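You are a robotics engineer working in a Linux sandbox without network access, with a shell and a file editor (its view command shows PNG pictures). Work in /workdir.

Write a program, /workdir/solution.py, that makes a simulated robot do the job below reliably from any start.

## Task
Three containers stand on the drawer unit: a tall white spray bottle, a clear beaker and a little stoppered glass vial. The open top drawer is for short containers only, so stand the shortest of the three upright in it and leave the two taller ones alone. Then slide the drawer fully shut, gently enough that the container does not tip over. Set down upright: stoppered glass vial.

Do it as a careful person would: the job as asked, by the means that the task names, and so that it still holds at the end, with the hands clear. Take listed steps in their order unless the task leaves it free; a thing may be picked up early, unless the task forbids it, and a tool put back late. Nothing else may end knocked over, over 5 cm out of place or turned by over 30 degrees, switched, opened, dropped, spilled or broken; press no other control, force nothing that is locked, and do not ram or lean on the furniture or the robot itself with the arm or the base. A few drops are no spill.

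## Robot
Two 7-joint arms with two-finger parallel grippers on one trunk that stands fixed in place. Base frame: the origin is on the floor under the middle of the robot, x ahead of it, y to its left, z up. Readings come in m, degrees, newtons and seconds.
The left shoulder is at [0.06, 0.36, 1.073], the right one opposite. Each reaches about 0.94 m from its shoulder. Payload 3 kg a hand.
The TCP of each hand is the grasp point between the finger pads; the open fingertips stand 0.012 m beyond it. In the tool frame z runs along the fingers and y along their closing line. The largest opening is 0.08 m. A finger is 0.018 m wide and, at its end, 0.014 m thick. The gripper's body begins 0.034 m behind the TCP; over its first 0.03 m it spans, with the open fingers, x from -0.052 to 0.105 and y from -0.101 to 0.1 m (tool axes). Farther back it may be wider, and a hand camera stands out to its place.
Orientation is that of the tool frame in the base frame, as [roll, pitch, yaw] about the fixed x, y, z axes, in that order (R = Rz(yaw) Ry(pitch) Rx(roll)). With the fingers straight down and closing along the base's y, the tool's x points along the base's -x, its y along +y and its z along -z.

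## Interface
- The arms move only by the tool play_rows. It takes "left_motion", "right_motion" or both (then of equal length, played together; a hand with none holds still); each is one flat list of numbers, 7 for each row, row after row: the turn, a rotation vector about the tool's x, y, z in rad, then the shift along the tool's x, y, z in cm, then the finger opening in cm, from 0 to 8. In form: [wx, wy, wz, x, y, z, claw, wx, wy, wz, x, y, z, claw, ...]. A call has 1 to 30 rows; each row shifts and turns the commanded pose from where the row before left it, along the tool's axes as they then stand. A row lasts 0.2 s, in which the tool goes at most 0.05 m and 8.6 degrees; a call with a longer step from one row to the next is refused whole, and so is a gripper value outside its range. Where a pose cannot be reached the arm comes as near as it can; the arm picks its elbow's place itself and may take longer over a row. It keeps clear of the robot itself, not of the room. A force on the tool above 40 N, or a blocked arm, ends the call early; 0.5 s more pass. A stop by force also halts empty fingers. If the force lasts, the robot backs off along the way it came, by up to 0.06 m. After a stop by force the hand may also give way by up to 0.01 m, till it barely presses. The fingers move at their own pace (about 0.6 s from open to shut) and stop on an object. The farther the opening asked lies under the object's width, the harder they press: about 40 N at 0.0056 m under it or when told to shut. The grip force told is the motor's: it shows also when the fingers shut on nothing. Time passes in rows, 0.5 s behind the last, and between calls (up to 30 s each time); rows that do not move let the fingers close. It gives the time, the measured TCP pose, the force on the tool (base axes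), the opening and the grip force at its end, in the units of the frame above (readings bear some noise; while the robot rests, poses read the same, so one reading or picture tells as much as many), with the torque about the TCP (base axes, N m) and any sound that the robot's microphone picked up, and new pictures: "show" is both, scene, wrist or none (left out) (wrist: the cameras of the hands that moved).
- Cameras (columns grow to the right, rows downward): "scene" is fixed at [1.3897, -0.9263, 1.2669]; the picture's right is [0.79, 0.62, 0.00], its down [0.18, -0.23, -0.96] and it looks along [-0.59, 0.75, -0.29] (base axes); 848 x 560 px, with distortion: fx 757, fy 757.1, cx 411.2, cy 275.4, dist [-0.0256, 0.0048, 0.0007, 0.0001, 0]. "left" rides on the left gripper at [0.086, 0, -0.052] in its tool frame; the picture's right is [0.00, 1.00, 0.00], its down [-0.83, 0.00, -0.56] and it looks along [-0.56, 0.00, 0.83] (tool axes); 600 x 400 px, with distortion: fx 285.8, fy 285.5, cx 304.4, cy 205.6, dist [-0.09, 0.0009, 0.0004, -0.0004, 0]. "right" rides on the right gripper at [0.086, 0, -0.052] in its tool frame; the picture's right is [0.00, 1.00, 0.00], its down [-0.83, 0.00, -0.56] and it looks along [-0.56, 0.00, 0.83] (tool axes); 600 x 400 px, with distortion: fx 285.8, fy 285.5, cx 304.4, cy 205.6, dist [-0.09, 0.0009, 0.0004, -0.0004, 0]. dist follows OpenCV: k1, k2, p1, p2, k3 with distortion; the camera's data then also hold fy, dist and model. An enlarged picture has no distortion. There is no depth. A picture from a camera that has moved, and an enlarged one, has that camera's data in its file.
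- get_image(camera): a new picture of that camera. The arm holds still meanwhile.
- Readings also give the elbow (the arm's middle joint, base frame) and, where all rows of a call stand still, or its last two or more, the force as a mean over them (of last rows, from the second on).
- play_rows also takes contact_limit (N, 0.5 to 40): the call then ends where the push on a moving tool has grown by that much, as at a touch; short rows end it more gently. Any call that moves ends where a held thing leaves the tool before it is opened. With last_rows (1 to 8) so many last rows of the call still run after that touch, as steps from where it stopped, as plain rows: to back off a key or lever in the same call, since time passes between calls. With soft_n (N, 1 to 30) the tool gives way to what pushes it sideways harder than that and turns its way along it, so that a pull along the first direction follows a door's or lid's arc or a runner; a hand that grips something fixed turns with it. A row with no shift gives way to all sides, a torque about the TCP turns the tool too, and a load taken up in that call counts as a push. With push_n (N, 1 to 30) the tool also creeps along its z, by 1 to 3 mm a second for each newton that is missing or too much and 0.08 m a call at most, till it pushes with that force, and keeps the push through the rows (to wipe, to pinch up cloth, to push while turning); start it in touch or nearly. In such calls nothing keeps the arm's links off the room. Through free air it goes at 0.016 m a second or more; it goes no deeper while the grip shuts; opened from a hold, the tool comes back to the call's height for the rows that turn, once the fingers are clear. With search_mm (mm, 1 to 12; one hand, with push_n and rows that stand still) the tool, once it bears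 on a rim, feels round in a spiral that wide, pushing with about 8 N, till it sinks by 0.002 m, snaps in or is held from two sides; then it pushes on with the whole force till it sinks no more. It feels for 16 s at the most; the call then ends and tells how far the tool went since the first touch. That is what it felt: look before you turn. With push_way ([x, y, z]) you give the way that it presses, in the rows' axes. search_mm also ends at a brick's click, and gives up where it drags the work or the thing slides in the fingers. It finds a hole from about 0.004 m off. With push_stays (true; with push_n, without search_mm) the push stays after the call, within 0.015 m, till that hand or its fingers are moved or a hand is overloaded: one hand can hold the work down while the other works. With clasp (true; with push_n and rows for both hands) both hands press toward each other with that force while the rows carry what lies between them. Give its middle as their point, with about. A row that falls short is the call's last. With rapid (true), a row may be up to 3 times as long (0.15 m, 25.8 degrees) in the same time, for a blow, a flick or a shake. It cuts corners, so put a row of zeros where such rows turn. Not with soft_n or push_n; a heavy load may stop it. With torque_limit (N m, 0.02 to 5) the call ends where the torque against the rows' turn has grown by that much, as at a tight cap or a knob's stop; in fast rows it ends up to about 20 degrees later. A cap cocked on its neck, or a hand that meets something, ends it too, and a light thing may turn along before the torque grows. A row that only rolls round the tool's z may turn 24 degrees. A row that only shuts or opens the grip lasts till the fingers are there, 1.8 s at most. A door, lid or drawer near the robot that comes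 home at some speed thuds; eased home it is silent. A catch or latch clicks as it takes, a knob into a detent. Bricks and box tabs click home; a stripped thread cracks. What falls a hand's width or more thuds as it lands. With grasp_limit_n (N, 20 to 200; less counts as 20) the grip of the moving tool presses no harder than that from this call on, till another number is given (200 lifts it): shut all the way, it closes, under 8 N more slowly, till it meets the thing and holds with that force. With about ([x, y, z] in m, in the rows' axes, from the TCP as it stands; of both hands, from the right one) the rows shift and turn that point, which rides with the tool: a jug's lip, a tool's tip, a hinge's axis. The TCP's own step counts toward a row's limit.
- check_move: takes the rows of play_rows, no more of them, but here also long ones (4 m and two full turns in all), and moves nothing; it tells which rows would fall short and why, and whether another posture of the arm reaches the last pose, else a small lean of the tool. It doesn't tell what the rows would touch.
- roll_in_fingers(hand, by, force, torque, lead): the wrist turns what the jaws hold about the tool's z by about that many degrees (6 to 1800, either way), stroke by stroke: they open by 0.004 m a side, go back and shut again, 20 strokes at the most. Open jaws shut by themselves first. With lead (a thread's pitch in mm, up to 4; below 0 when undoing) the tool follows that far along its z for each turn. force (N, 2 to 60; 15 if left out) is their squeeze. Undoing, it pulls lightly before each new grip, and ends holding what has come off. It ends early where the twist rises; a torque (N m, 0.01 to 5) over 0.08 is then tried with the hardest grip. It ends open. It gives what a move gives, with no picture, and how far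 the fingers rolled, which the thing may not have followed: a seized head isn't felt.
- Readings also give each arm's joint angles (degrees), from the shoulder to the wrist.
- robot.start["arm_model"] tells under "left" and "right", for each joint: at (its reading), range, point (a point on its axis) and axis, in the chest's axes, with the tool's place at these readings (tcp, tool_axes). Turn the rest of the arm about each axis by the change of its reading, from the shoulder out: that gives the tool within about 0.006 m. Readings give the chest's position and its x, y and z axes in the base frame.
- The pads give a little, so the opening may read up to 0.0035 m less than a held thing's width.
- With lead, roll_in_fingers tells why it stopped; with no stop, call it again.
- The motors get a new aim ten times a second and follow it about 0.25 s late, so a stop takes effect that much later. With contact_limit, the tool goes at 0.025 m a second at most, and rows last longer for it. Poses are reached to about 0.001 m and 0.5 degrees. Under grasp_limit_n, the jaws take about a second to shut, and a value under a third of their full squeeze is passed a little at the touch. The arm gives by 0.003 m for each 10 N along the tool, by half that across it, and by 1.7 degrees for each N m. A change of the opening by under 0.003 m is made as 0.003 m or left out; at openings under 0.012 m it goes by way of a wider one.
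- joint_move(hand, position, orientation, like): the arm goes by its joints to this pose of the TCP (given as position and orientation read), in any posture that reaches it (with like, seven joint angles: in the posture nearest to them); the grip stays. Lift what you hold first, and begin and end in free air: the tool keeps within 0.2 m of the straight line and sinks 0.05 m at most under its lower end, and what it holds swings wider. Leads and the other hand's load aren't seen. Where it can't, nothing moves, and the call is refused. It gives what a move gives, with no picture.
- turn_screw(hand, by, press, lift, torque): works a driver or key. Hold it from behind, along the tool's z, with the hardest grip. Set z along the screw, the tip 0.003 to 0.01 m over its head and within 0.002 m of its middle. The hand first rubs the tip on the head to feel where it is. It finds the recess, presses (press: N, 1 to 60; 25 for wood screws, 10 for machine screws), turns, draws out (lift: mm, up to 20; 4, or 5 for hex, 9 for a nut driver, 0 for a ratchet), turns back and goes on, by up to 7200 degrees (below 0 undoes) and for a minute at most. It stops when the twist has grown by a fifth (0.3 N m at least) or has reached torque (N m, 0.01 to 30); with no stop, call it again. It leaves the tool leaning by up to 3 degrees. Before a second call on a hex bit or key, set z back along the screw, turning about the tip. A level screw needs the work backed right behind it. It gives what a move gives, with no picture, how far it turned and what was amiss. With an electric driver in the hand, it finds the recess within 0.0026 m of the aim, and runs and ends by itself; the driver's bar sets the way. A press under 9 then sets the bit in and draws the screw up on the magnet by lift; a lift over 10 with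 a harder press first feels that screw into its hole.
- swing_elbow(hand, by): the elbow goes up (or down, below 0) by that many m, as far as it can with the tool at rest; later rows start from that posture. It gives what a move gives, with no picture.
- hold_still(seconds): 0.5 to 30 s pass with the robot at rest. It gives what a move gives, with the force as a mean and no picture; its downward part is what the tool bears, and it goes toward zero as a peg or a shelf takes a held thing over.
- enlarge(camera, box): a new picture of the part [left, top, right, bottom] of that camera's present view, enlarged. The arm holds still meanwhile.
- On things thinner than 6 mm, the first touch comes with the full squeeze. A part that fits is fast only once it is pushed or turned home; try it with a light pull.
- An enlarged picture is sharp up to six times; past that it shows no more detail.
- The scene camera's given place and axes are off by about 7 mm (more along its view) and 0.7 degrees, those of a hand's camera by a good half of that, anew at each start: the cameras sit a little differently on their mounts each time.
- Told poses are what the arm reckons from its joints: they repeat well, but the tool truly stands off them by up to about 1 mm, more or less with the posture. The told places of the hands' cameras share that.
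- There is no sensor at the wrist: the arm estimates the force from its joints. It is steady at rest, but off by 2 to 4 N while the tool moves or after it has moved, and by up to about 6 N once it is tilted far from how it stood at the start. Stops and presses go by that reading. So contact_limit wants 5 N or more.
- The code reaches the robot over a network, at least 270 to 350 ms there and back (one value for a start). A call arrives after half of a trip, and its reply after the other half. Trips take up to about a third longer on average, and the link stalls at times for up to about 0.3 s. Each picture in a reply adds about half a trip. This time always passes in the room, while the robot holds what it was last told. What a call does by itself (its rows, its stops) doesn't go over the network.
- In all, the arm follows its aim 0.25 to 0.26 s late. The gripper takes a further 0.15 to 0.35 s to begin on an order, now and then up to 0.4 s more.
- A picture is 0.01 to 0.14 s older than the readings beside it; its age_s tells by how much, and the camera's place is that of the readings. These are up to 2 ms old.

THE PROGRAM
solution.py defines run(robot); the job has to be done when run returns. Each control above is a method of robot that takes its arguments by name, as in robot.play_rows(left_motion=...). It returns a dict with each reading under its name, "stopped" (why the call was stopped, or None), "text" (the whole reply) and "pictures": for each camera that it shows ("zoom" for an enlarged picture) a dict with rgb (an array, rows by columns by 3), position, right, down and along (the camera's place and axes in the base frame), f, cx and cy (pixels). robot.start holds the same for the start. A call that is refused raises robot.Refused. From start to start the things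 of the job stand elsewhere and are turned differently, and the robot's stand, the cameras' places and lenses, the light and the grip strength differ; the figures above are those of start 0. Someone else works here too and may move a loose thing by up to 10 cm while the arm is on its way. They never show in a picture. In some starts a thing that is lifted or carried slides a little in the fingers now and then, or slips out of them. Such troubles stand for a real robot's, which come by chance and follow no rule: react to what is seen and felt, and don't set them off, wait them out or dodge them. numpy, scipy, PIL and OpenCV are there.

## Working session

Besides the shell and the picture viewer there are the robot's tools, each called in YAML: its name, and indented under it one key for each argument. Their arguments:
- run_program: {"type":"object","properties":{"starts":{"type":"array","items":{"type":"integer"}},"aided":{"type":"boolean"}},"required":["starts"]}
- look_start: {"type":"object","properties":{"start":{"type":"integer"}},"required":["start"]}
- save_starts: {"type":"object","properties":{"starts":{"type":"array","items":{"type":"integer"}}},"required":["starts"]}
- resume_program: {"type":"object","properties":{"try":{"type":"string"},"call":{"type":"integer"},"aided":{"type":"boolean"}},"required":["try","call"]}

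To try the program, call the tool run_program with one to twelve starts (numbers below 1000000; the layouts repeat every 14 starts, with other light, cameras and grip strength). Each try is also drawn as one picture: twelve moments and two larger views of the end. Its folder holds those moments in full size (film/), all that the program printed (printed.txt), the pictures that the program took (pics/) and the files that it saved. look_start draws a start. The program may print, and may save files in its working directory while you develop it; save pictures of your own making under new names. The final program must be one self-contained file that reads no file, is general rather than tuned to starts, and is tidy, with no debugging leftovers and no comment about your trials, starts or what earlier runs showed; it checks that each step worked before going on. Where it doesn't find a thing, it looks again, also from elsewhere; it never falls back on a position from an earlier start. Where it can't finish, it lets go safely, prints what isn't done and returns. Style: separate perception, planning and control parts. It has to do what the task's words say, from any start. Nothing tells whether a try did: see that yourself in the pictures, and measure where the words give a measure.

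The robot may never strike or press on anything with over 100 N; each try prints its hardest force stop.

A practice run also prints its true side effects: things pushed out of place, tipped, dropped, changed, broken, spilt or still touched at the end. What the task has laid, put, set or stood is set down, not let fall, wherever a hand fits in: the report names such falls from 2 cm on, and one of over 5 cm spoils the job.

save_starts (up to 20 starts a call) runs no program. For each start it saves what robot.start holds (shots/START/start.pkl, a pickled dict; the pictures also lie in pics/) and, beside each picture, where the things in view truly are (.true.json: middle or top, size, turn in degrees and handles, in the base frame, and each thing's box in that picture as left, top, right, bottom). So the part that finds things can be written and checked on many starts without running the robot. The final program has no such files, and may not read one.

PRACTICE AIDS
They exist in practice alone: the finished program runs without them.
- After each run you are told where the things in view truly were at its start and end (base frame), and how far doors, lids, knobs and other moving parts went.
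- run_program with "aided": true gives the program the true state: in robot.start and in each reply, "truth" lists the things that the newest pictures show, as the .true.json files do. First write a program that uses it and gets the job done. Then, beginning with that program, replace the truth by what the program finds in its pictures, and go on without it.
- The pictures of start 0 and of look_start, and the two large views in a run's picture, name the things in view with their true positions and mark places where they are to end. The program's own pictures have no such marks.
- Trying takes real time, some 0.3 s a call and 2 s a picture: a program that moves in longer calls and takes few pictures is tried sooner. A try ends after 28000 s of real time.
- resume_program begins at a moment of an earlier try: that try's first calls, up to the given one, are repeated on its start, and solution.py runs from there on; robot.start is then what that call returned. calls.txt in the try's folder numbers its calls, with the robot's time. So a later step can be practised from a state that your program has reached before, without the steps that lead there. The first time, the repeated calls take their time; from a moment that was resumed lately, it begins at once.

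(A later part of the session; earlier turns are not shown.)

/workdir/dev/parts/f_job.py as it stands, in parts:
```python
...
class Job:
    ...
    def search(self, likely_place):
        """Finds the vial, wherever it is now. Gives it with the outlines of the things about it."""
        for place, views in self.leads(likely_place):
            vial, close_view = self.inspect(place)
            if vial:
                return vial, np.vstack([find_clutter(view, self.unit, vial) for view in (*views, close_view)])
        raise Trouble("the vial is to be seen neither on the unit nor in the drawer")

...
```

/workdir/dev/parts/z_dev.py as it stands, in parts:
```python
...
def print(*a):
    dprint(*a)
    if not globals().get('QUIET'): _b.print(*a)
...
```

```bash
sed -n 780,1125p /workdir/solution.py
```

```text
    @property
    def joints(self):
        return np.radians(self.reading("joint angles"))

    @property
    def width(self):
        return float(self.reading("gripper_width"))

    @property
    def holding(self):
        return self.opening == 0 and self.width > 0.008

    def body_spheres(self):
        return np.vstack([self.model.link_spheres(self.joints[None])[0], self.model.column_spheres(), self.position])

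    def keep_picture(self, reply):
        self.shots.append((reply["pictures"][self.side], self.position, self.axes, self.width))

    def view_of(self, shot):
        picture, position, axes, _ = shot
        return View(picture, axes @ self.mount_error, position + axes @ (FINGER_HALF_WIDTH, 0.0, FINGERTIP))

    def look(self):
        self.keep_picture(self.robot.get_image(camera=self.side))
        return self.view_of(self.shots[-1])

    def calibrated_views(self):
        """Finds the camera's true place from all its pictures so far, and gives them."""
        self.mount_error = find_mount_error([(View(picture), *hand) for picture, *hand in self.shots])
        return [self.view_of(shot) for shot in self.shots]

    def play(self, rows, **options):
        """Plays the rows; gives the reason if they were stopped, else None."""
        claw = float(np.clip(100 * self.opening, 0, 8))
        for begin in range(0, len(rows), ROWS_PER_CALL):
            motion = [float(value) for row in rows[begin:begin + ROWS_PER_CALL] for value in (*row, claw)]
            self.reply = self.robot.play_rows(**{f"{self.side}_motion": motion}, **options)
            if self.reply["stopped"]:
                return self.reply["stopped"]
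        return None

    def rows_through(self, poses, speed, eased):
        rows, here, axes = [], self.pose.numbers, self.axes
        for pose in poses:
            begin, change = here, pose.numbers - here
            change[3] = wrapped(change[3])
            steps = max(np.linalg.norm(change[:3]) / (speed * ROW_TIME), np.linalg.norm(change[3:]) / np.radians(7))
            shares = np.linspace(0, 1, 1 + max(1, int(np.ceil(steps * (1.5 if eased else 1)))))[1:]
            for share in (3 - 2 * shares) * shares ** 2 if eased else shares:
                there = begin + share * change
                next_axes = tool_axes(there[3], there[4])
                rows.append([*Rotation.from_matrix(axes.T @ next_axes).as_rotvec(), *(100 * (there - here)[:3] @ axes)])
                here, axes = there, next_axes
        return rows

    def move(self, *poses, speed=0.2):
        """Goes through free air by way of the poses."""
        stopped = self.play(self.rows_through(poses, speed, eased=True))
        if stopped:
            raise Trouble(stopped)
        twist = Rotation.from_matrix(self.axes.T @ poses[-1].axes).magnitude()
        if np.linalg.norm(self.position - poses[-1].position) > 0.008 or twist > np.radians(5):
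            raise FellShort("the arm fell short of its goal")

    def feel_toward(self, pose, speed, force):
        """Creeps toward the pose; tells whether it was stopped on the way."""
        return self.play(self.rows_through([pose], speed, eased=False), contact_limit=force) is not None

    def take_posture(self, pose, joints):
        """Goes to the pose by the joints, which lets the wrist turn right round."""
        self.reply = self.robot.joint_move(
            hand=self.side, position=pose.position.tolist(), like=np.degrees(joints).tolist(),
            orientation=Rotation.from_matrix(pose.axes).as_euler("xyz", degrees=True).tolist())
        if self.reply["stopped"]:
            raise Trouble(self.reply["stopped"])

    def rise_to(self, z):
        if self.position[2] < z - 0.005:
            with suppress(FellShort):
                self.move(self.pose.at_height(z))

    def go_above(self, plan):
        """Goes over everything to where the plan begins; by the joints, and higher, if it can't go straight."""
        above = plan["above"]
        if abs(plan.joints[6] - self.joints[6]) < np.radians(100):
            with suppress(FellShort):
                self.move(self.pose.at_least(CLEAR_Z), above)
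                return
        self.rise_to(CLEAR_Z + 0.07)
        with suppress(self.robot.Refused):
            self.take_posture(above.at_least(CLEAR_Z + 0.07), plan.joints)
        self.move(above)

    def set_fingers(self, opening):
        self.opening = opening
        self.play([np.zeros(6)], grasp_limit_n=GRIP_FORCE)

    def set_down(self, pose):
        """Lowers the held vial by feel till it bears on the ground, and lets go of it."""
        for _ in range(3):
            before = self.position[2]
            self.feel_toward(pose.moved(-0.008 * UP), speed=0.008, force=6)
            if not self.holding or min(self.position[2] - pose.position[2], before - self.position[2]) < 0.003:
                break
        self.set_fingers(GRIP_OPENING)

    def ease_along(self, way, end, beyond, force):
        """Pushes slowly along `way`, and more slowly still round `end`, up to `beyond` past it; then backs
        off. Gives how far short of `end` the hand stayed, and whether something stopped it."""
        stopped = self.feel_toward(end.moved(-0.015 * way), speed=0.025, force=force + 3)
        if (end.position - self.position) @ way < 0.03:
            stopped = self.feel_toward(end.moved(beyond * way), speed=0.008, force=force)
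        short = (end.position - self.position) @ way
        self.move(self.pose.moved(-RUN_UP * way), speed=0.06)
        return short, stopped

    def let_go(self):
        """Frees the hand wherever it is, without dropping anything, and takes it up out of the way."""
        if self.holding:
            self.set_down(self.pose.at_height(FLOOR_Z + GRIP_HEIGHT))
        self.rise_to(CLEAR_Z)

    def tuck_in(self):
        """Draws the hand up and back before its own shoulder, out of the other arm's way."""
        with suppress(FellShort):
            self.move(replace(self.pose, position=self.model.shoulder + np.array([0.40, 0.0, 0.22])))


# ======================================================================================
# The job
# ======================================================================================

ROUGH_SUPPORT, FINE_SUPPORT = 4.8, 4.5   # so much of the unit's edges must be seen to trust its pose
CLOSE_LOOK = 0.24                        # the camera's distance
ATTEMPTS = 8


def required(plan, what):
    if plan is None:
        raise Trouble(f"the arm has no clear way to {what}")
    return plan


class Job:
    """The steps of the job, each checked before the next."""

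    def __init__(self, robot):
        self.robot = robot
        self.arm, self.idle = Arm(robot, "left"), Arm(robot, "right")
        self.planner = None
        self.stowed = False

    @property
    def unit(self):
        return self.planner.unit

    def hand_views(self):
        return self.arm.calibrated_views() + self.idle.calibrated_views()

    def look_at(self, target, distance, swing=0.0):
        """A view of the target from above, or None if the camera can't get there."""
        plan = self.planner.look_at(target, distance, swing) or self.planner.look_at(target, distance + 0.1, swing)
        if plan is None:
            return None
        with suppress(FellShort):
            self.arm.go_above(plan)
            if plan["look"].position[2] < CLEAR_Z:
                self.arm.move(plan["look"])
        return self.arm.look()

    def locate_unit(self):
        """Finds the drawer unit, picks the arm nearer to it, and measures the unit from close by."""
        scene = View(self.robot.start["pictures"]["scene"])
        for _ in range(3):
            unit = find_unit([scene], self.hand_views())
            if unit.support > ROUGH_SUPPORT:
                middle = unit.to_base(-WORKTOP_DEPTH / 2, 0.0, WORKTOP_Z)
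                self.arm, self.idle = sorted((self.arm, self.idle),
                                             key=lambda arm: np.linalg.norm(arm.model.shoulder - middle))
                self.idle.tuck_in()
                self.planner = Planner(self.arm.model, unit, self.idle.body_spheres())
                for ground in (FLOOR_Z, WORKTOP_Z):
                    self.look_at(*self.planner.overviews(ground)[0])
                self.planner.unit = refine_unit(unit, self.hand_views())
                if self.unit.support > FINE_SUPPORT:
                    return
            for arm in (self.arm, self.idle):
                arm.tuck_in()
                arm.look()
            scene = View(self.robot.get_image(camera="scene")["pictures"]["scene"])
        raise Trouble("the drawer unit wasn't found")

    def inspect(self, place):
        """Looks closely at a place on the ground. Gives the vial there and the view of it, or two Nones."""
        for swing in (0.0, 0.5, -0.5):
            view = self.look_at(place, CLOSE_LOOK, swing)
            vial = view and find_vial(view, self.unit, ground=place[2])
            if vial and vial.sure and np.linalg.norm(vial.place - place) < 0.03:
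                return vial, view
            if vial:
                place = vial.place
            elif swing:
                break
        return None, None

    def leads(self, likely_place):
        """Places where the vial may be, each with the views that suggest it; looks about for more as needed."""
        if likely_place is not None:
            yield likely_place, []
        in_turns = zip(self.planner.overviews(WORKTOP_Z), self.planner.overviews(FLOOR_Z))
        for target, distance in itertools.chain.from_iterable(in_turns):
            view = self.look_at(target, distance)
            glimpse = view and find_vial(view, self.unit, ground=target[2])
            if glimpse:
                yield glimpse.place, [view]

    def search(self, likely_place):
        """Finds the vial, wherever it is now. Gives it with the outlines of the things about it."""
        for place, views in self.leads(likely_place):
            vial, close_view = self.inspect(place)
            if vial:
                return vial, np.vstack([find_clutter(view, self.unit, vial) for view in (*views, close_view)])
        raise Trouble("the vial is to be seen neither on the unit nor in the drawer")

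    def take(self, vial, plan, wary):
        """Grips the vial, after a last look to see that it still stands where it was."""
        arm, grip = self.arm, plan["grip"]
        arm.opening = GRIP_OPENING
        arm.go_above(plan)
        arm.move(plan["near"], speed=0.12)
        if vial.upright:
            seen = match_standing_vial(arm.look(), self.unit, vial.ground)
            if np.linalg.norm(seen.place - vial.place) < 0.01 and seen.score > 0.5:
                grip = grip.moved(seen.place - vial.place)
            elif seen.sure or wary:
                raise Trouble("the vial is no longer seen where it was")
        arm.move(grip, speed=0.07)
        arm.set_fingers(0.0)
        if abs(arm.width - 2 * VIAL_RADIUS) > 0.005:
            raise Trouble("the fingers didn't close on the vial's body")

    def carry(self, plan, wary):
        """Takes the held vial into the drawer and sets it down; puts it back if that isn't safe."""
        arm, width = self.arm, self.arm.width
        try:
            for name, speed in (("lifted", 0.06), ("brink", 0.15)):
                arm.move(plan[name], speed=speed)
                if not arm.holding or wary and width - arm.width > 0.002:
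                    raise Trouble("the vial slid in the fingers")
            arm.move(plan["over"], plan["down"].moved(HOVER * UP))
        except Trouble:
            if arm.holding:
                back = plan["lifted"].moved(0.008 * UP)
                arm.move(arm.pose.at_least(back.position[2]), back, speed=0.12)
                arm.set_down(plan["grip"])
            raise
        arm.set_down(plan["down"])

    def stow_vial(self, likely_place):
        """Works till the vial is seen standing in the drawer, and gives it."""
        for attempt in itertools.count():
            vial, clutter = self.search(likely_place)
            self.stowed = vial.stowed
            if self.stowed:
                return vial
            if attempt == ATTEMPTS:
                raise Trouble("the vial couldn't be stood in the drawer")
            plan, wary = required(self.planner.transfer(vial, clutter), "the vial"), attempt < ATTEMPTS / 2
            try:
                self.take(vial, plan, wary)
                self.carry(plan, wary)
            except Trouble as trouble:
                print(f"Looking again: {trouble}.")
            under_hand = WORKTOP_Z if self.unit.to_local(self.arm.position)[0] < 0 else FLOOR_Z
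            likely_place = at_height(self.arm.position, under_hand)
            self.arm.let_go()

    def slide_drawer(self, opening):
        """Eases the drawer to this opening; to 0 means till it is felt to bear on its stop."""
        arm, plan = self.arm, required(self.planner.slide(opening), "the drawer's front")
        way, to_stop = np.sign(opening - self.unit.opening) * self.unit.out, opening == 0
        arm.opening = 0.0
        arm.go_above(plan)
        arm.move(plan["ready"], speed=0.15)
        for force in (12, 22):
            short, stopped = arm.ease_along(way, plan["end"], beyond=0.02 if to_stop else 0.0, force=force)
            if short < 0.008 and (stopped or not to_stop):
                self.planner.unit = replace(self.unit, opening=opening)
                return
        raise Trouble("the drawer didn't go all the way")

    def check_ride(self, vial, opening_before):
        """Looks how far the drawer went and whether the vial still stands in it."""
        seen, view = None, self.look_at(self.unit.to_base(0.6 * self.unit.inner_front, 0.0, FLOOR_Z), 0.42)
        if view:
            opening = measure_opening(self.unit, view, least=self.unit.opening - 0.01)
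            self.planner.unit = replace(self.unit, opening=opening)
            seen = find_vial(view, self.unit, FLOOR_Z)
        if not (seen and seen.stowed):
            seen, _ = self.inspect(vial.place + (self.unit.opening - opening_before) * self.unit.out)
        self.stowed = bool(seen and seen.stowed)

    def shut_drawer(self, vial):
        """Shuts the drawer, with a halt just before the vial goes out of sight. If it isn't seen standing
        then, the drawer is opened again. Tells whether it is shut."""
        opening = self.unit.opening
        in_sight = min(self.unit.to_local(vial.middle)[0] - 0.04, 0.2)
        if in_sight > 0.03:
            self.slide_drawer(opening - in_sight)
            self.check_ride(vial, opening)
        if not self.stowed:
            print("Looking again: the vial isn't seen standing after the drawer moved.")
            self.slide_drawer(opening - 0.015)
            return False
        if self.planner.slide(0.0) is None:
            self.slide_drawer(self.unit.opening / 2)
        self.slide_drawer(0.0)
        return True

    def work(self):
        self.locate_unit()
        likely_place = None
        for _ in range(3):
            vial = self.stow_vial(likely_place)
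            if self.shut_drawer(vial):
                return
            likely_place = vial.place
        raise Trouble("the vial doesn't stay upright in the moving drawer")


def run(robot):
    job = Job(robot)
    try:
        job.work()
        print("Done: the vial stands in the drawer, and the drawer is shut.")
    except (Trouble, robot.Refused) as trouble:
        undone = "shutting the drawer" if job.stowed else "standing the vial in the drawer and shutting it"
        print(f"Not done: {undone} ({trouble}).")
    try:
        job.arm.let_go()
    except (Trouble, robot.Refused) as trouble:
        print(f"Not done: taking the hand clear ({trouble}).")
```

```bash
cd /workdir/dev && cat > build.sh <<'EOF'
#!/bin/bash
cd /workdir/dev/parts
cat a_head.py b_unit.py b2_cal.py c_vial.py d_plan.py e_control.py f_job.py > /workdir/solution.py
if [ "$1" = final ]; then
  sed -i '/#DEV/d' /workdir/solution.py
  python - <<'PY'
import re
s=open('/workdir/solution.py').read()
open('/workdir/solution.py','w').write(re.sub(r'\n{4,}','\n\n\n',s).rstrip('\n')+'\n')
PY
else cat $@ z_dev.py >> /workdir/solution.py; fi
EOF
./build.sh final && cd /workdir && python - <<'EOF'
import ast,re,collections
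s=open('solution.py').read()
t=ast.parse(s)
words=collections.Counter(re.findall(r'[A-Za-z_][A-Za-z_0-9]*',s))
defs=set()
for n in ast.walk(t):
    if isinstance(n,(ast.FunctionDef,ast.ClassDef)): defs.add(n.name)
    elif isinstance(n,ast.Name) and isinstance(n.ctx,ast.Store): defs.add(n.id)
    elif isinstance(n,ast.alias): defs.add(n.asname or n.name)
    elif isinstance(n,ast.arg): defs.add(n.arg)
print('used once:',[d for d in defs if words[d]==1])
print('maxlen',max(map(len,s.splitlines())))
print([l for l in s.splitlines() if re.search(r'dprint|DEV|truth|open\(|pickle|imwrite',l)])
import solution
EOF
cp solution.py dev/final_v1.py
```

```text
used once: ['__getitem__']
maxlen 121
[]
```

run_program:
  starts: [100,101,102,103,104,105,106,107,108,109,110,111]

```text
start 100: the program ran to its end; ended at 124 s after 46 calls; force stops 0; side effects: none; picture: runs/015_start100/film.png
truly, at the start (base frame, m): stoppered vial middle [0.772, 0.359, 0.894], turned -135.0 degrees; top supply unit drawer inside top [0.715, 0.008, 0.728], turned -45.0 degrees; top supply unit drawer middle [0.67, -0.037, 0.744], slid to 0.445 (shut 0.0, open 0.445); rubber stopper middle [0.772, 0.359, 0.916], turned -135.0 degrees
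truly, at the end (base frame, m): stoppered vial middle [1.038, 0.258, 0.752], turned -168.0 degrees; top supply unit drawer middle [0.984, 0.277, 0.744], slid to -0.0 (shut 0.0, open 0.445); cleanroom sponge middle [1.024, 0.147, 0.883]; waste beaker middle [0.971, 0.375, 0.917], turned -135.0 degrees; inspection lamp button middle [0.464, -0.72, 1.177], slid to -0.0 (shut 0.0, open 0.004); rubber stopper middle [1.038, 0.258, 0.775], turned -168.0 degrees
truly, parts that move: top supply unit drawer slides from 0 (shut) to 445 (open) mm: 445 at the start, -0 to 445 on the way, -0 at the end; inspection lamp button slides from 0 (shut) to 4 (open) mm: -0 at the start, -0 to -0 on the way, -0 at the end
Done: the vial stands in the drawer, and the drawer is shut.

start 101: the program ran to its end; ended at 122 s after 45 calls; force stops 0; side effects: none; picture: runs/015_start101/film.png
truly, at the start (base frame, m): stoppered vial middle [0.95, 0.252, 0.894], turned -135.0 degrees; top supply unit drawer inside top [0.75, 0.043, 0.728], turned -45.0 degrees; top supply unit drawer middle [0.705, -0.002, 0.744], slid to 0.445 (shut 0.0, open 0.445)
truly, at the end (base frame, m): stoppered vial middle [1.101, 0.321, 0.752], turned -154.0 degrees; top supply unit drawer middle [1.02, 0.313, 0.744], slid to -0.0 (shut 0.0, open 0.445); cleanroom sponge middle [1.059, 0.183, 0.883]; inspection lamp button middle [0.499, -0.685, 1.177], slid to -0.0 (shut 0.0, open 0.004); waste beaker middle [1.15, 0.267, 0.917], turned -135.0 degrees; rubber stopper middle [1.101, 0.321, 0.775], turned -154.0 degrees
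truly, parts that move: top supply unit drawer slides from 0 (shut) to 445 (open) mm: 445 at the start, -0 to 445 on the way, -0 at the end; second supply unit drawer slides from 0 (shut) to 445 (open) mm: 0 at the start, 0 to 0 on the way, 0 at the end; third supply unit drawer slides from 0 (shut) to 445 (open) mm: 0 at the start, 0 to 0 on the way, 0 at the end; inspection lamp button slides from 0 (shut) to 4 (open) mm: -0 at the start, -0 to -0 on the way, -0 at the end
Done: the vial stands in the drawer, and the drawer is shut.

start 102: the program ran to its end; ended at 125 s after 45 calls; force stops 0; side effects: none; picture: runs/015_start102/film.png
truly, at the start (base frame, m): stoppered vial middle [0.833, 0.369, 0.894], turned -135.0 degrees; top supply unit drawer inside top [0.75, 0.043, 0.728], turned -45.0 degrees; top supply unit drawer middle [0.705, -0.002, 0.744], slid to 0.445 (shut 0.0, open 0.445); rubber stopper middle [0.833, 0.369, 0.916], turned -135.0 degrees
truly, at the end (base frame, m): stoppered vial middle [1.101, 0.322, 0.752], turned -162.0 degrees; top supply unit drawer middle [1.02, 0.313, 0.744], slid to -0.0 (shut 0.0, open 0.445); cleanroom sponge middle [1.059, 0.183, 0.883]; inspection lamp button middle [0.499, -0.685, 1.177], slid to -0.0 (shut 0.0, open 0.004); waste beaker middle [1.032, 0.385, 0.917], turned -135.0 degrees; rubber stopper middle [1.101, 0.322, 0.775], turned -162.0 degrees
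truly, parts that move: top supply unit drawer slides from 0 (shut) to 445 (open) mm: 445 at the start, -0 to 445 on the way, -0 at the end; second supply unit drawer slides from 0 (shut) to 445 (open) mm: 0 at the start, 0 to 0 on the way, 0 at the end; third supply unit drawer slides from 0 (shut) to 445 (open) mm: 0 at the start, 0 to 0 on the way, 0 at the end; inspection lamp button slides from 0 (shut) to 4 (open) mm: -0 at the start, -0 to -0 on the way, -0 at the end
Done: the vial stands in the drawer, and the drawer is shut.

start 103: the program ran to its end; ended at 121 s after 41 calls; force stops 0; side effects: none; picture: runs/015_start103/film.png
truly, at the start (base frame, m): stoppered vial middle [0.935, 0.267, 0.894], turned -135.0 degrees; top supply unit drawer inside top [0.75, 0.043, 0.728], turned -45.0 degrees; top supply unit drawer middle [0.705, -0.002, 0.744], slid to 0.445 (shut 0.0, open 0.445); rubber stopper middle [0.935, 0.267, 0.916], turned -135.0 degrees
truly, at the end (base frame, m): stoppered vial middle [1.102, 0.326, 0.752], turned -155.0 degrees; top supply unit drawer middle [1.02, 0.313, 0.744], slid to -0.0 (shut 0.0, open 0.445); cleanroom sponge middle [1.059, 0.183, 0.883]; inspection lamp button middle [0.499, -0.685, 1.177], slid to -0.0 (shut 0.0, open 0.004); waste beaker middle [1.135, 0.282, 0.917], turned -135.0 degrees; rubber stopper middle [1.102, 0.326, 0.775], turned -155.0 degrees
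truly, parts that move: top supply unit drawer slides from 0 (shut) to 445 (open) mm: 445 at the start, 0 to 445 on the way, -0 at the end; second supply unit drawer slides from 0 (shut) to 445 (open) mm: 0 at the start, 0 to 0 on the way, 0 at the end; third supply unit drawer slides from 0 (shut) to 445 (open) mm: 0 at the start, 0 to 0 on the way, 0 at the end; inspection lamp button slides from 0 (shut) to 4 (open) mm: -0 at the start, -0 to -0 on the way, -0 at the end
Done: the vial stands in the drawer, and the drawer is shut.

start 104: the program ran to its end; ended at 124 s after 45 calls; force stops 0; side effects: none; picture: runs/015_start104/film.png
truly, at the start (base frame, m): stoppered vial middle [0.776, 0.214, 0.894], turned -135.0 degrees; top supply unit drawer inside top [0.68, -0.098, 0.728], turned -45.0 degrees; top supply unit drawer middle [0.634, -0.143, 0.744], slid to 0.445 (shut 0.0, open 0.445); rubber stopper middle [0.776, 0.214, 0.916], turned -135.0 degrees
truly, at the end (base frame, m): stoppered vial middle [0.976, 0.121, 0.752], turned -159.0 degrees; top supply unit drawer middle [0.949, 0.171, 0.744], slid to -0.0 (shut 0.0, open 0.445); cleanroom sponge middle [0.989, 0.041, 0.883]; waste beaker middle [0.975, 0.23, 0.917], turned -135.0 degrees; rubber stopper middle [0.976, 0.121, 0.775], turned -159.0 degrees
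truly, parts that move: top supply unit drawer slides from 0 (shut) to 445 (open) mm: 445 at the start, -0 to 445 on the way, -0 at the end; second supply unit drawer slides from 0 (shut) to 445 (open) mm: 0 at the start, 0 to 0 on the way, 0 at the end; third supply unit drawer slides from 0 (shut) to 445 (open) mm: 0 at the start, 0 to 0 on the way, 0 at the end
Done: the vial stands in the drawer, and the drawer is shut.

start 105: the program ran to its end; ended at 120 s after 41 calls; force stops 0; side effects: none; picture: runs/015_start105/film.png
truly, at the start (base frame, m): stoppered vial middle [0.796, 0.123, 0.894], turned -135.0 degrees; top supply unit drawer inside top [0.609, -0.098, 0.728], turned -45.0 degrees; top supply unit drawer middle [0.564, -0.144, 0.744], slid to 0.445 (shut 0.0, open 0.445); rubber stopper middle [0.796, 0.123, 0.916], turned -135.0 degrees
truly, at the end (base frame, m): stoppered vial middle [0.903, 0.122, 0.752], turned -163.0 degrees; top supply unit drawer middle [0.878, 0.171, 0.744], slid to -0.0 (shut 0.0, open 0.445); cleanroom sponge middle [0.918, 0.041, 0.883]; rubber stopper middle [0.903, 0.122, 0.775], turned -163.0 degrees; waste beaker middle [0.995, 0.138, 0.917], turned -135.0 degrees
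truly, parts that move: top supply unit drawer slides from 0 (shut) to 445 (open) mm: 445 at the start, -0 to 445 on the way, -0 at the end; second supply unit drawer slides from 0 (shut) to 445 (open) mm: 0 at the start, 0 to 0 on the way, 0 at the end; third supply unit drawer slides from 0 (shut) to 445 (open) mm: 0 at the start, 0 to 0 on the way, 0 at the end
Done: the vial stands in the drawer, and the drawer is shut.

start 106: the program ran to its end; ended at 123 s after 45 calls; force stops 0; side effects: none; picture: runs/015_start106/film.png
truly, at the start (base frame, m): stoppered vial middle [0.838, 0.202, 0.894], turned -135.0 degrees; top supply unit drawer inside top [0.68, -0.098, 0.728], turned -45.0 degrees; top supply unit drawer middle [0.634, -0.143, 0.744], slid to 0.445 (shut 0.0, open 0.445); rubber stopper middle [0.838, 0.202, 0.916], turned -135.0 degrees
truly, at the end (base frame, m): stoppered vial middle [0.977, 0.125, 0.752], turned -165.0 degrees; top supply unit drawer middle [0.949, 0.171, 0.744], slid to -0.0 (shut 0.0, open 0.445); cleanroom sponge middle [0.989, 0.041, 0.883]; rubber stopper middle [0.977, 0.125, 0.775], turned -165.0 degrees; waste beaker middle [1.037, 0.217, 0.917], turned -135.0 degrees
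truly, parts that move: top supply unit drawer slides from 0 (shut) to 445 (open) mm: 445 at the start, 0 to 445 on the way, -0 at the end; second supply unit drawer slides from 0 (shut) to 445 (open) mm: 0 at the start, 0 to 0 on the way, 0 at the end; third supply unit drawer slides from 0 (shut) to 445 (open) mm: 0 at the start, 0 to 0 on the way, 0 at the end
Done: the vial stands in the drawer, and the drawer is shut.

start 107: the program ran to its end; ended at 130 s after 42 calls; force stops 0; side effects: none; picture: runs/015_start107/film.png
truly, at the start (base frame, m): stoppered vial middle [0.437, 0.8, 0.894], turned -90.0 degrees; top supply unit drawer inside top [0.5, 0.511, 0.728], turned 0.0 degrees; top supply unit drawer middle [0.5, 0.447, 0.744], slid to 0.445 (shut 0.0, open 0.445)
truly, at the end (base frame, m): stoppered vial middle [0.601, 0.878, 0.752], turned -147.0 degrees; top supply unit drawer middle [0.5, 0.892, 0.744], slid to -0.0 (shut 0.0, open 0.445); cleanroom sponge middle [0.62, 0.828, 0.883]; waste beaker middle [0.567, 0.952, 0.917], turned -90.0 degrees; rubber stopper middle [0.601, 0.878, 0.775], turned -147.0 degrees; inspection lamp button middle [0.837, -0.181, 1.177], slid to -0.0 (shut 0.0, open 0.004)
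truly, parts that move: top supply unit drawer slides from 0 (shut) to 445 (open) mm: 445 at the start, -0 to 445 on the way, -0 at the end; digital scale tare button slides from 0 (shut) to 2 (open) mm: -0 at the start, -0 to -0 on the way, -0 at the end; second supply unit drawer slides from 0 (shut) to 445 (open) mm: 0 at the start, 0 to 0 on the way, 0 at the end; third supply unit drawer slides from 0 (shut) to 445 (open) mm: 0 at the start, 0 to 0 on the way, 0 at the end; inspection lamp button slides from 0 (shut) to 4 (open) mm: -0 at the start, -0 to -0 on the way, -0 at the end
Done: the vial stands in the drawer, and the drawer is shut.

start 108: the program ran to its end; ended at 124 s after 42 calls; force stops 0; side effects: none; picture: runs/015_start108/film.png
truly, at the start (base frame, m): stoppered vial middle [0.915, 0.349, 0.894], turned -135.0 degrees; top supply unit drawer inside top [0.75, 0.043, 0.728], turned -45.0 degrees; top supply unit drawer middle [0.705, -0.002, 0.744], slid to 0.445 (shut 0.0, open 0.445)
truly, at the end (base frame, m): stoppered vial middle [1.071, 0.294, 0.752], turned -158.0 degrees; top supply unit drawer middle [1.02, 0.313, 0.744], slid to -0.0 (shut 0.0, open 0.445); cleanroom sponge middle [1.059, 0.183, 0.883]; inspection lamp button middle [0.499, -0.685, 1.177], slid to -0.0 (shut 0.0, open 0.004); rubber stopper middle [1.071, 0.294, 0.775], turned -158.0 degrees; waste beaker middle [1.114, 0.365, 0.917], turned -135.0 degrees
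truly, parts that move: top supply unit drawer slides from 0 (shut) to 445 (open) mm: 445 at the start, -0 to 445 on the way, -0 at the end; second supply unit drawer slides from 0 (shut) to 445 (open) mm: 0 at the start, 0 to 0 on the way, 0 at the end; third supply unit drawer slides from 0 (shut) to 445 (open) mm: 0 at the start, 0 to 0 on the way, 0 at the end; inspection lamp button slides from 0 (shut) to 4 (open) mm: -0 at the start, -0 to -0 on the way, -0 at the end
Done: the vial stands in the drawer, and the drawer is shut.

start 109: the program ran to its end; ended at 120 s after 41 calls; force stops 0; side effects: none; picture: runs/015_start109/film.png
truly, at the start (base frame, m): stoppered vial middle [0.695, 0.224, 0.894], turned -135.0 degrees; top supply unit drawer inside top [0.609, -0.098, 0.728], turned -45.0 degrees; top supply unit drawer middle [0.564, -0.143, 0.744], slid to 0.445 (shut 0.0, open 0.445); rubber stopper middle [0.695, 0.224, 0.916], turned -135.0 degrees; waste beaker middle [0.894, 0.24, 0.917], turned -135.0 degrees; funnel middle [0.884, 0.442, 0.932], turned -115.0 degrees; cleanroom sponge middle [0.918, 0.041, 0.883]
truly, at the end (base frame, m): stoppered vial middle [0.904, 0.123, 0.752], turned -168.0 degrees; top supply unit drawer middle [0.878, 0.171, 0.744], slid to -0.0 (shut 0.0, open 0.445); cleanroom sponge middle [0.918, 0.041, 0.883]; waste beaker middle [0.894, 0.24, 0.917], turned -135.0 degrees; rubber stopper middle [0.904, 0.123, 0.775], turned -168.0 degrees
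truly, parts that move: top supply unit drawer slides from 0 (shut) to 445 (open) mm: 445 at the start, -0 to 445 on the way, -0 at the end; second supply unit drawer slides from 0 (shut) to 445 (open) mm: 0 at the start, 0 to 0 on the way, 0 at the end
Done: the vial stands in the drawer, and the drawer is shut.

start 110: the program ran to its end; ended at 120 s after 45 calls; force stops 0; side effects: none; picture: runs/015_start110/film.png
truly, at the start (base frame, m): stoppered vial middle [0.933, 0.269, 0.894], turned -135.0 degrees; top supply unit drawer inside top [0.75, 0.043, 0.728], turned -45.0 degrees; top supply unit drawer middle [0.705, -0.002, 0.744], slid to 0.445 (shut 0.0, open 0.445)
truly, at the end (base frame, m): stoppered vial middle [1.102, 0.325, 0.752], turned -155.0 degrees; top supply unit drawer middle [1.02, 0.313, 0.744], slid to -0.0 (shut 0.0, open 0.445); cleanroom sponge middle [1.059, 0.183, 0.883]; inspection lamp button middle [0.499, -0.685, 1.177], slid to -0.0 (shut 0.0, open 0.004); waste beaker middle [1.132, 0.285, 0.917], turned -135.0 degrees; rubber stopper middle [1.102, 0.325, 0.775], turned -155.0 degrees
truly, parts that move: top supply unit drawer slides from 0 (shut) to 445 (open) mm: 445 at the start, 0 to 445 on the way, -0 at the end; inspection lamp button slides from 0 (shut) to 4 (open) mm: -0 at the start, -0 to -0 on the way, -0 at the end
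Done: the vial stands in the drawer, and the drawer is shut.

start 111: the program ran to its end; ended at 122 s after 41 calls; force stops 0; side effects: none; picture: runs/015_start111/film.png
truly, at the start (base frame, m): stoppered vial middle [0.782, 0.137, 0.894], turned -135.0 degrees; top supply unit drawer inside top [0.609, -0.098, 0.728], turned -45.0 degrees; top supply unit drawer middle [0.564, -0.143, 0.744], slid to 0.445 (shut 0.0, open 0.445); rubber stopper middle [0.782, 0.137, 0.916], turned -135.0 degrees
truly, at the end (base frame, m): stoppered vial middle [0.905, 0.123, 0.752], turned -161.0 degrees; top supply unit drawer middle [0.878, 0.171, 0.744], slid to -0.0 (shut 0.0, open 0.445); cleanroom sponge middle [0.918, 0.041, 0.883]; rubber stopper middle [0.905, 0.123, 0.775], turned -161.0 degrees; waste beaker middle [0.981, 0.153, 0.917], turned -135.0 degrees
truly, parts that move: top supply unit drawer slides from 0 (shut) to 445 (open) mm: 445 at the start, 0 to 445 on the way, -0 at the end; second supply unit drawer slides from 0 (shut) to 445 (open) mm: 0 at the start, 0 to 0 on the way, 0 at the end; third supply unit drawer slides from 0 (shut) to 445 (open) mm: 0 at the start, 0 to 0 on the way, 0 at the end
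Done: the vial stands in the drawer, and the drawer is shut.
```

View /workdir/runs/015_start107/film.png

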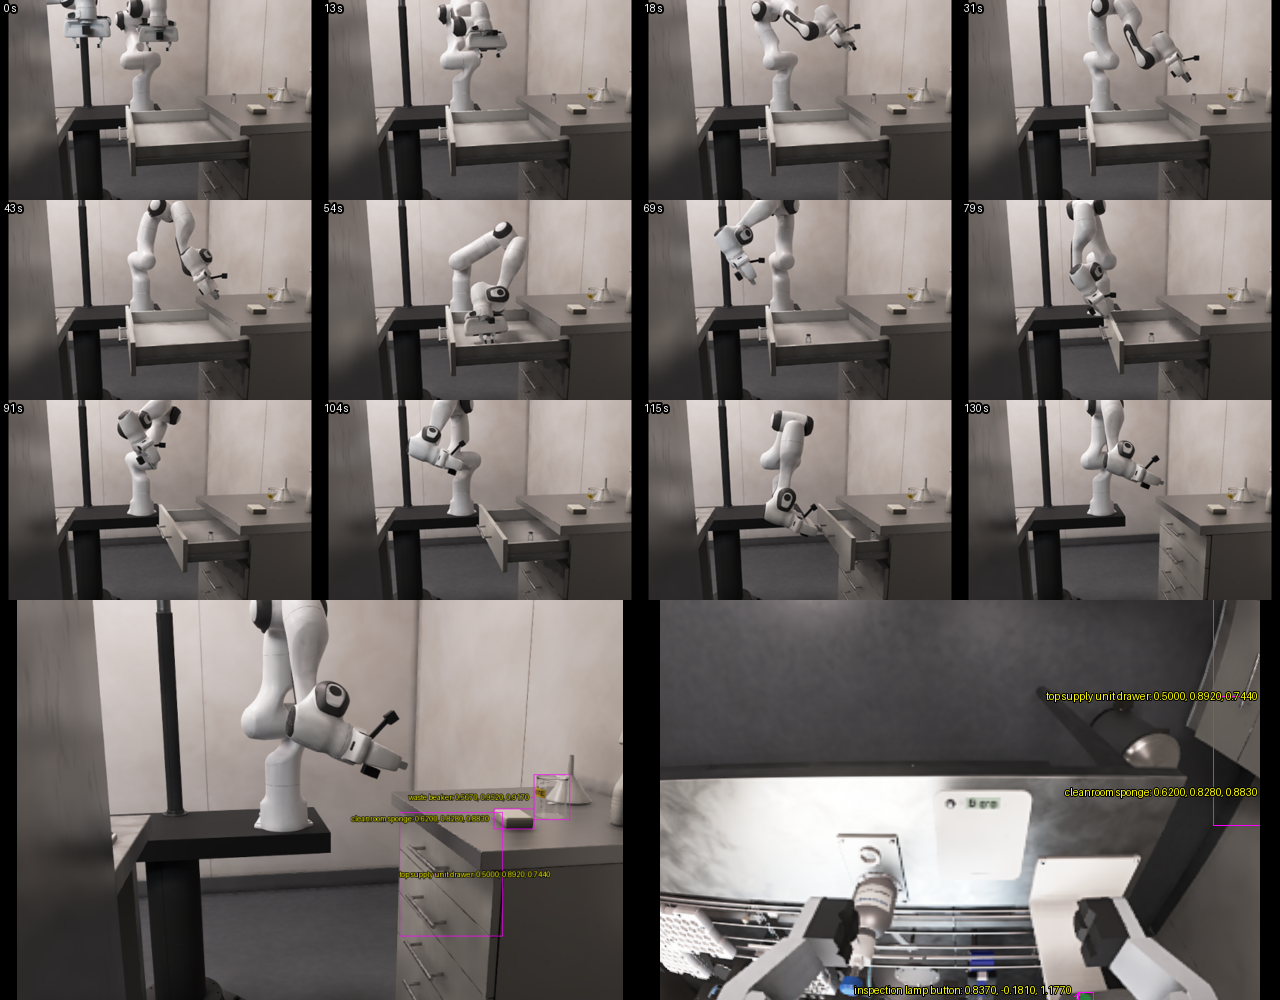

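View /workdir/runs/015_start101/film.png

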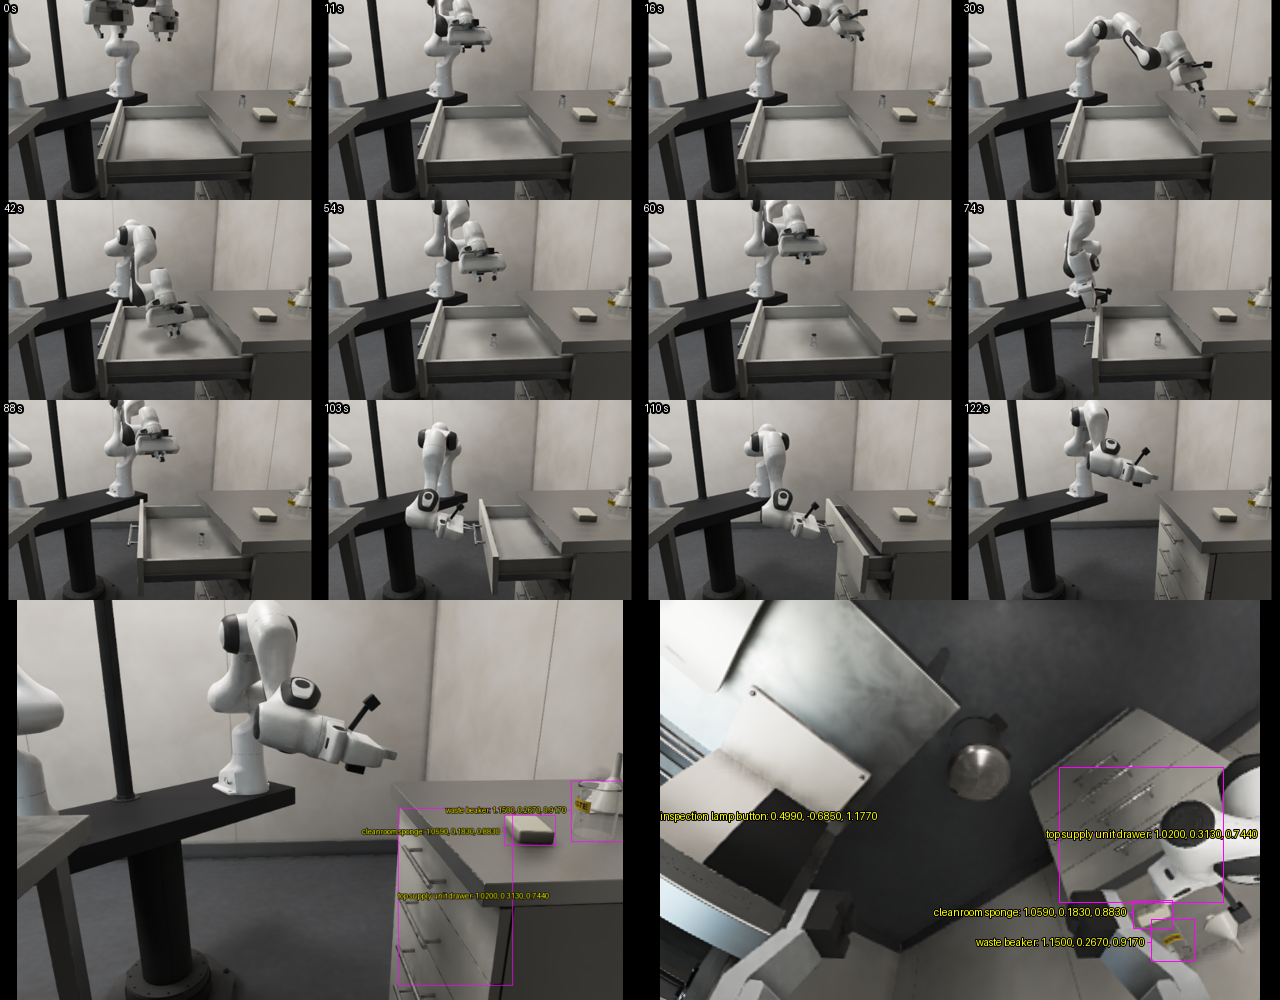

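```bash
cd /workdir/runs; cat 015_start100/calls.txt | cut -c1-200; ls 015_start100 015_start100/pics
```

```text
1 5.6 s play_rows
2 11.0 s joint_move
3 12.0 s play_rows
4 12.3 s get_image
5 15.9 s play_rows
6 16.2 s get_image
7 19.5 s play_rows
8 19.8 s get_image
9 22.7 s play_rows
10 23.0 s get_image
11 28.8 s play_rows
12 30.5 s play_rows
13 30.8 s get_image
14 33.4 s play_rows
15 35.5 s play_rows
16 36.8 s play_rows
17 38.6 s play_rows
18 43.2 s play_rows
19 49.6 s play_rows
20 51.0 s play_rows
21 53.8 s play_rows
22 55.5 s play_rows
23 57.3 s play_rows
24 57.6 s get_image
25 60.6 s play_rows
26 64.2 s joint_move
27 65.6 s play_rows
28 68.2 s play_rows
29 75.0 s play_rows
30 77.2 s play_rows
31 80.0 s play_rows
32 82.0 s play_rows
33 85.1 s play_rows
34 88.3 s joint_move
35 89.3 s play_rows
36 89.6 s get_image
37 91.2 s play_rows
38 95.1 s joint_move
39 96.5 s play_rows
40 99.7 s play_rows
41 106.5 s play_rows
42 113.3 s play_rows
43 114.9 s play_rows
44 119.2 s play_rows
45 121.2 s play_rows
46 123.8 s play_rows
015_start100:
calls.txt
film
film.png
pics
printed.txt
solution.py

015_start100/pics:
000_left.json
000_left.png
000_right.json
000_right.png
000_scene.json
000_scene.png
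006_left.json
006_left.png
008_left.json
008_left.png
011_left.json
011_left.png
014_left.json
014_left.png
018_left.json
018_left.png
033_left.json
033_left.png
050_left.json
050_left.png
```

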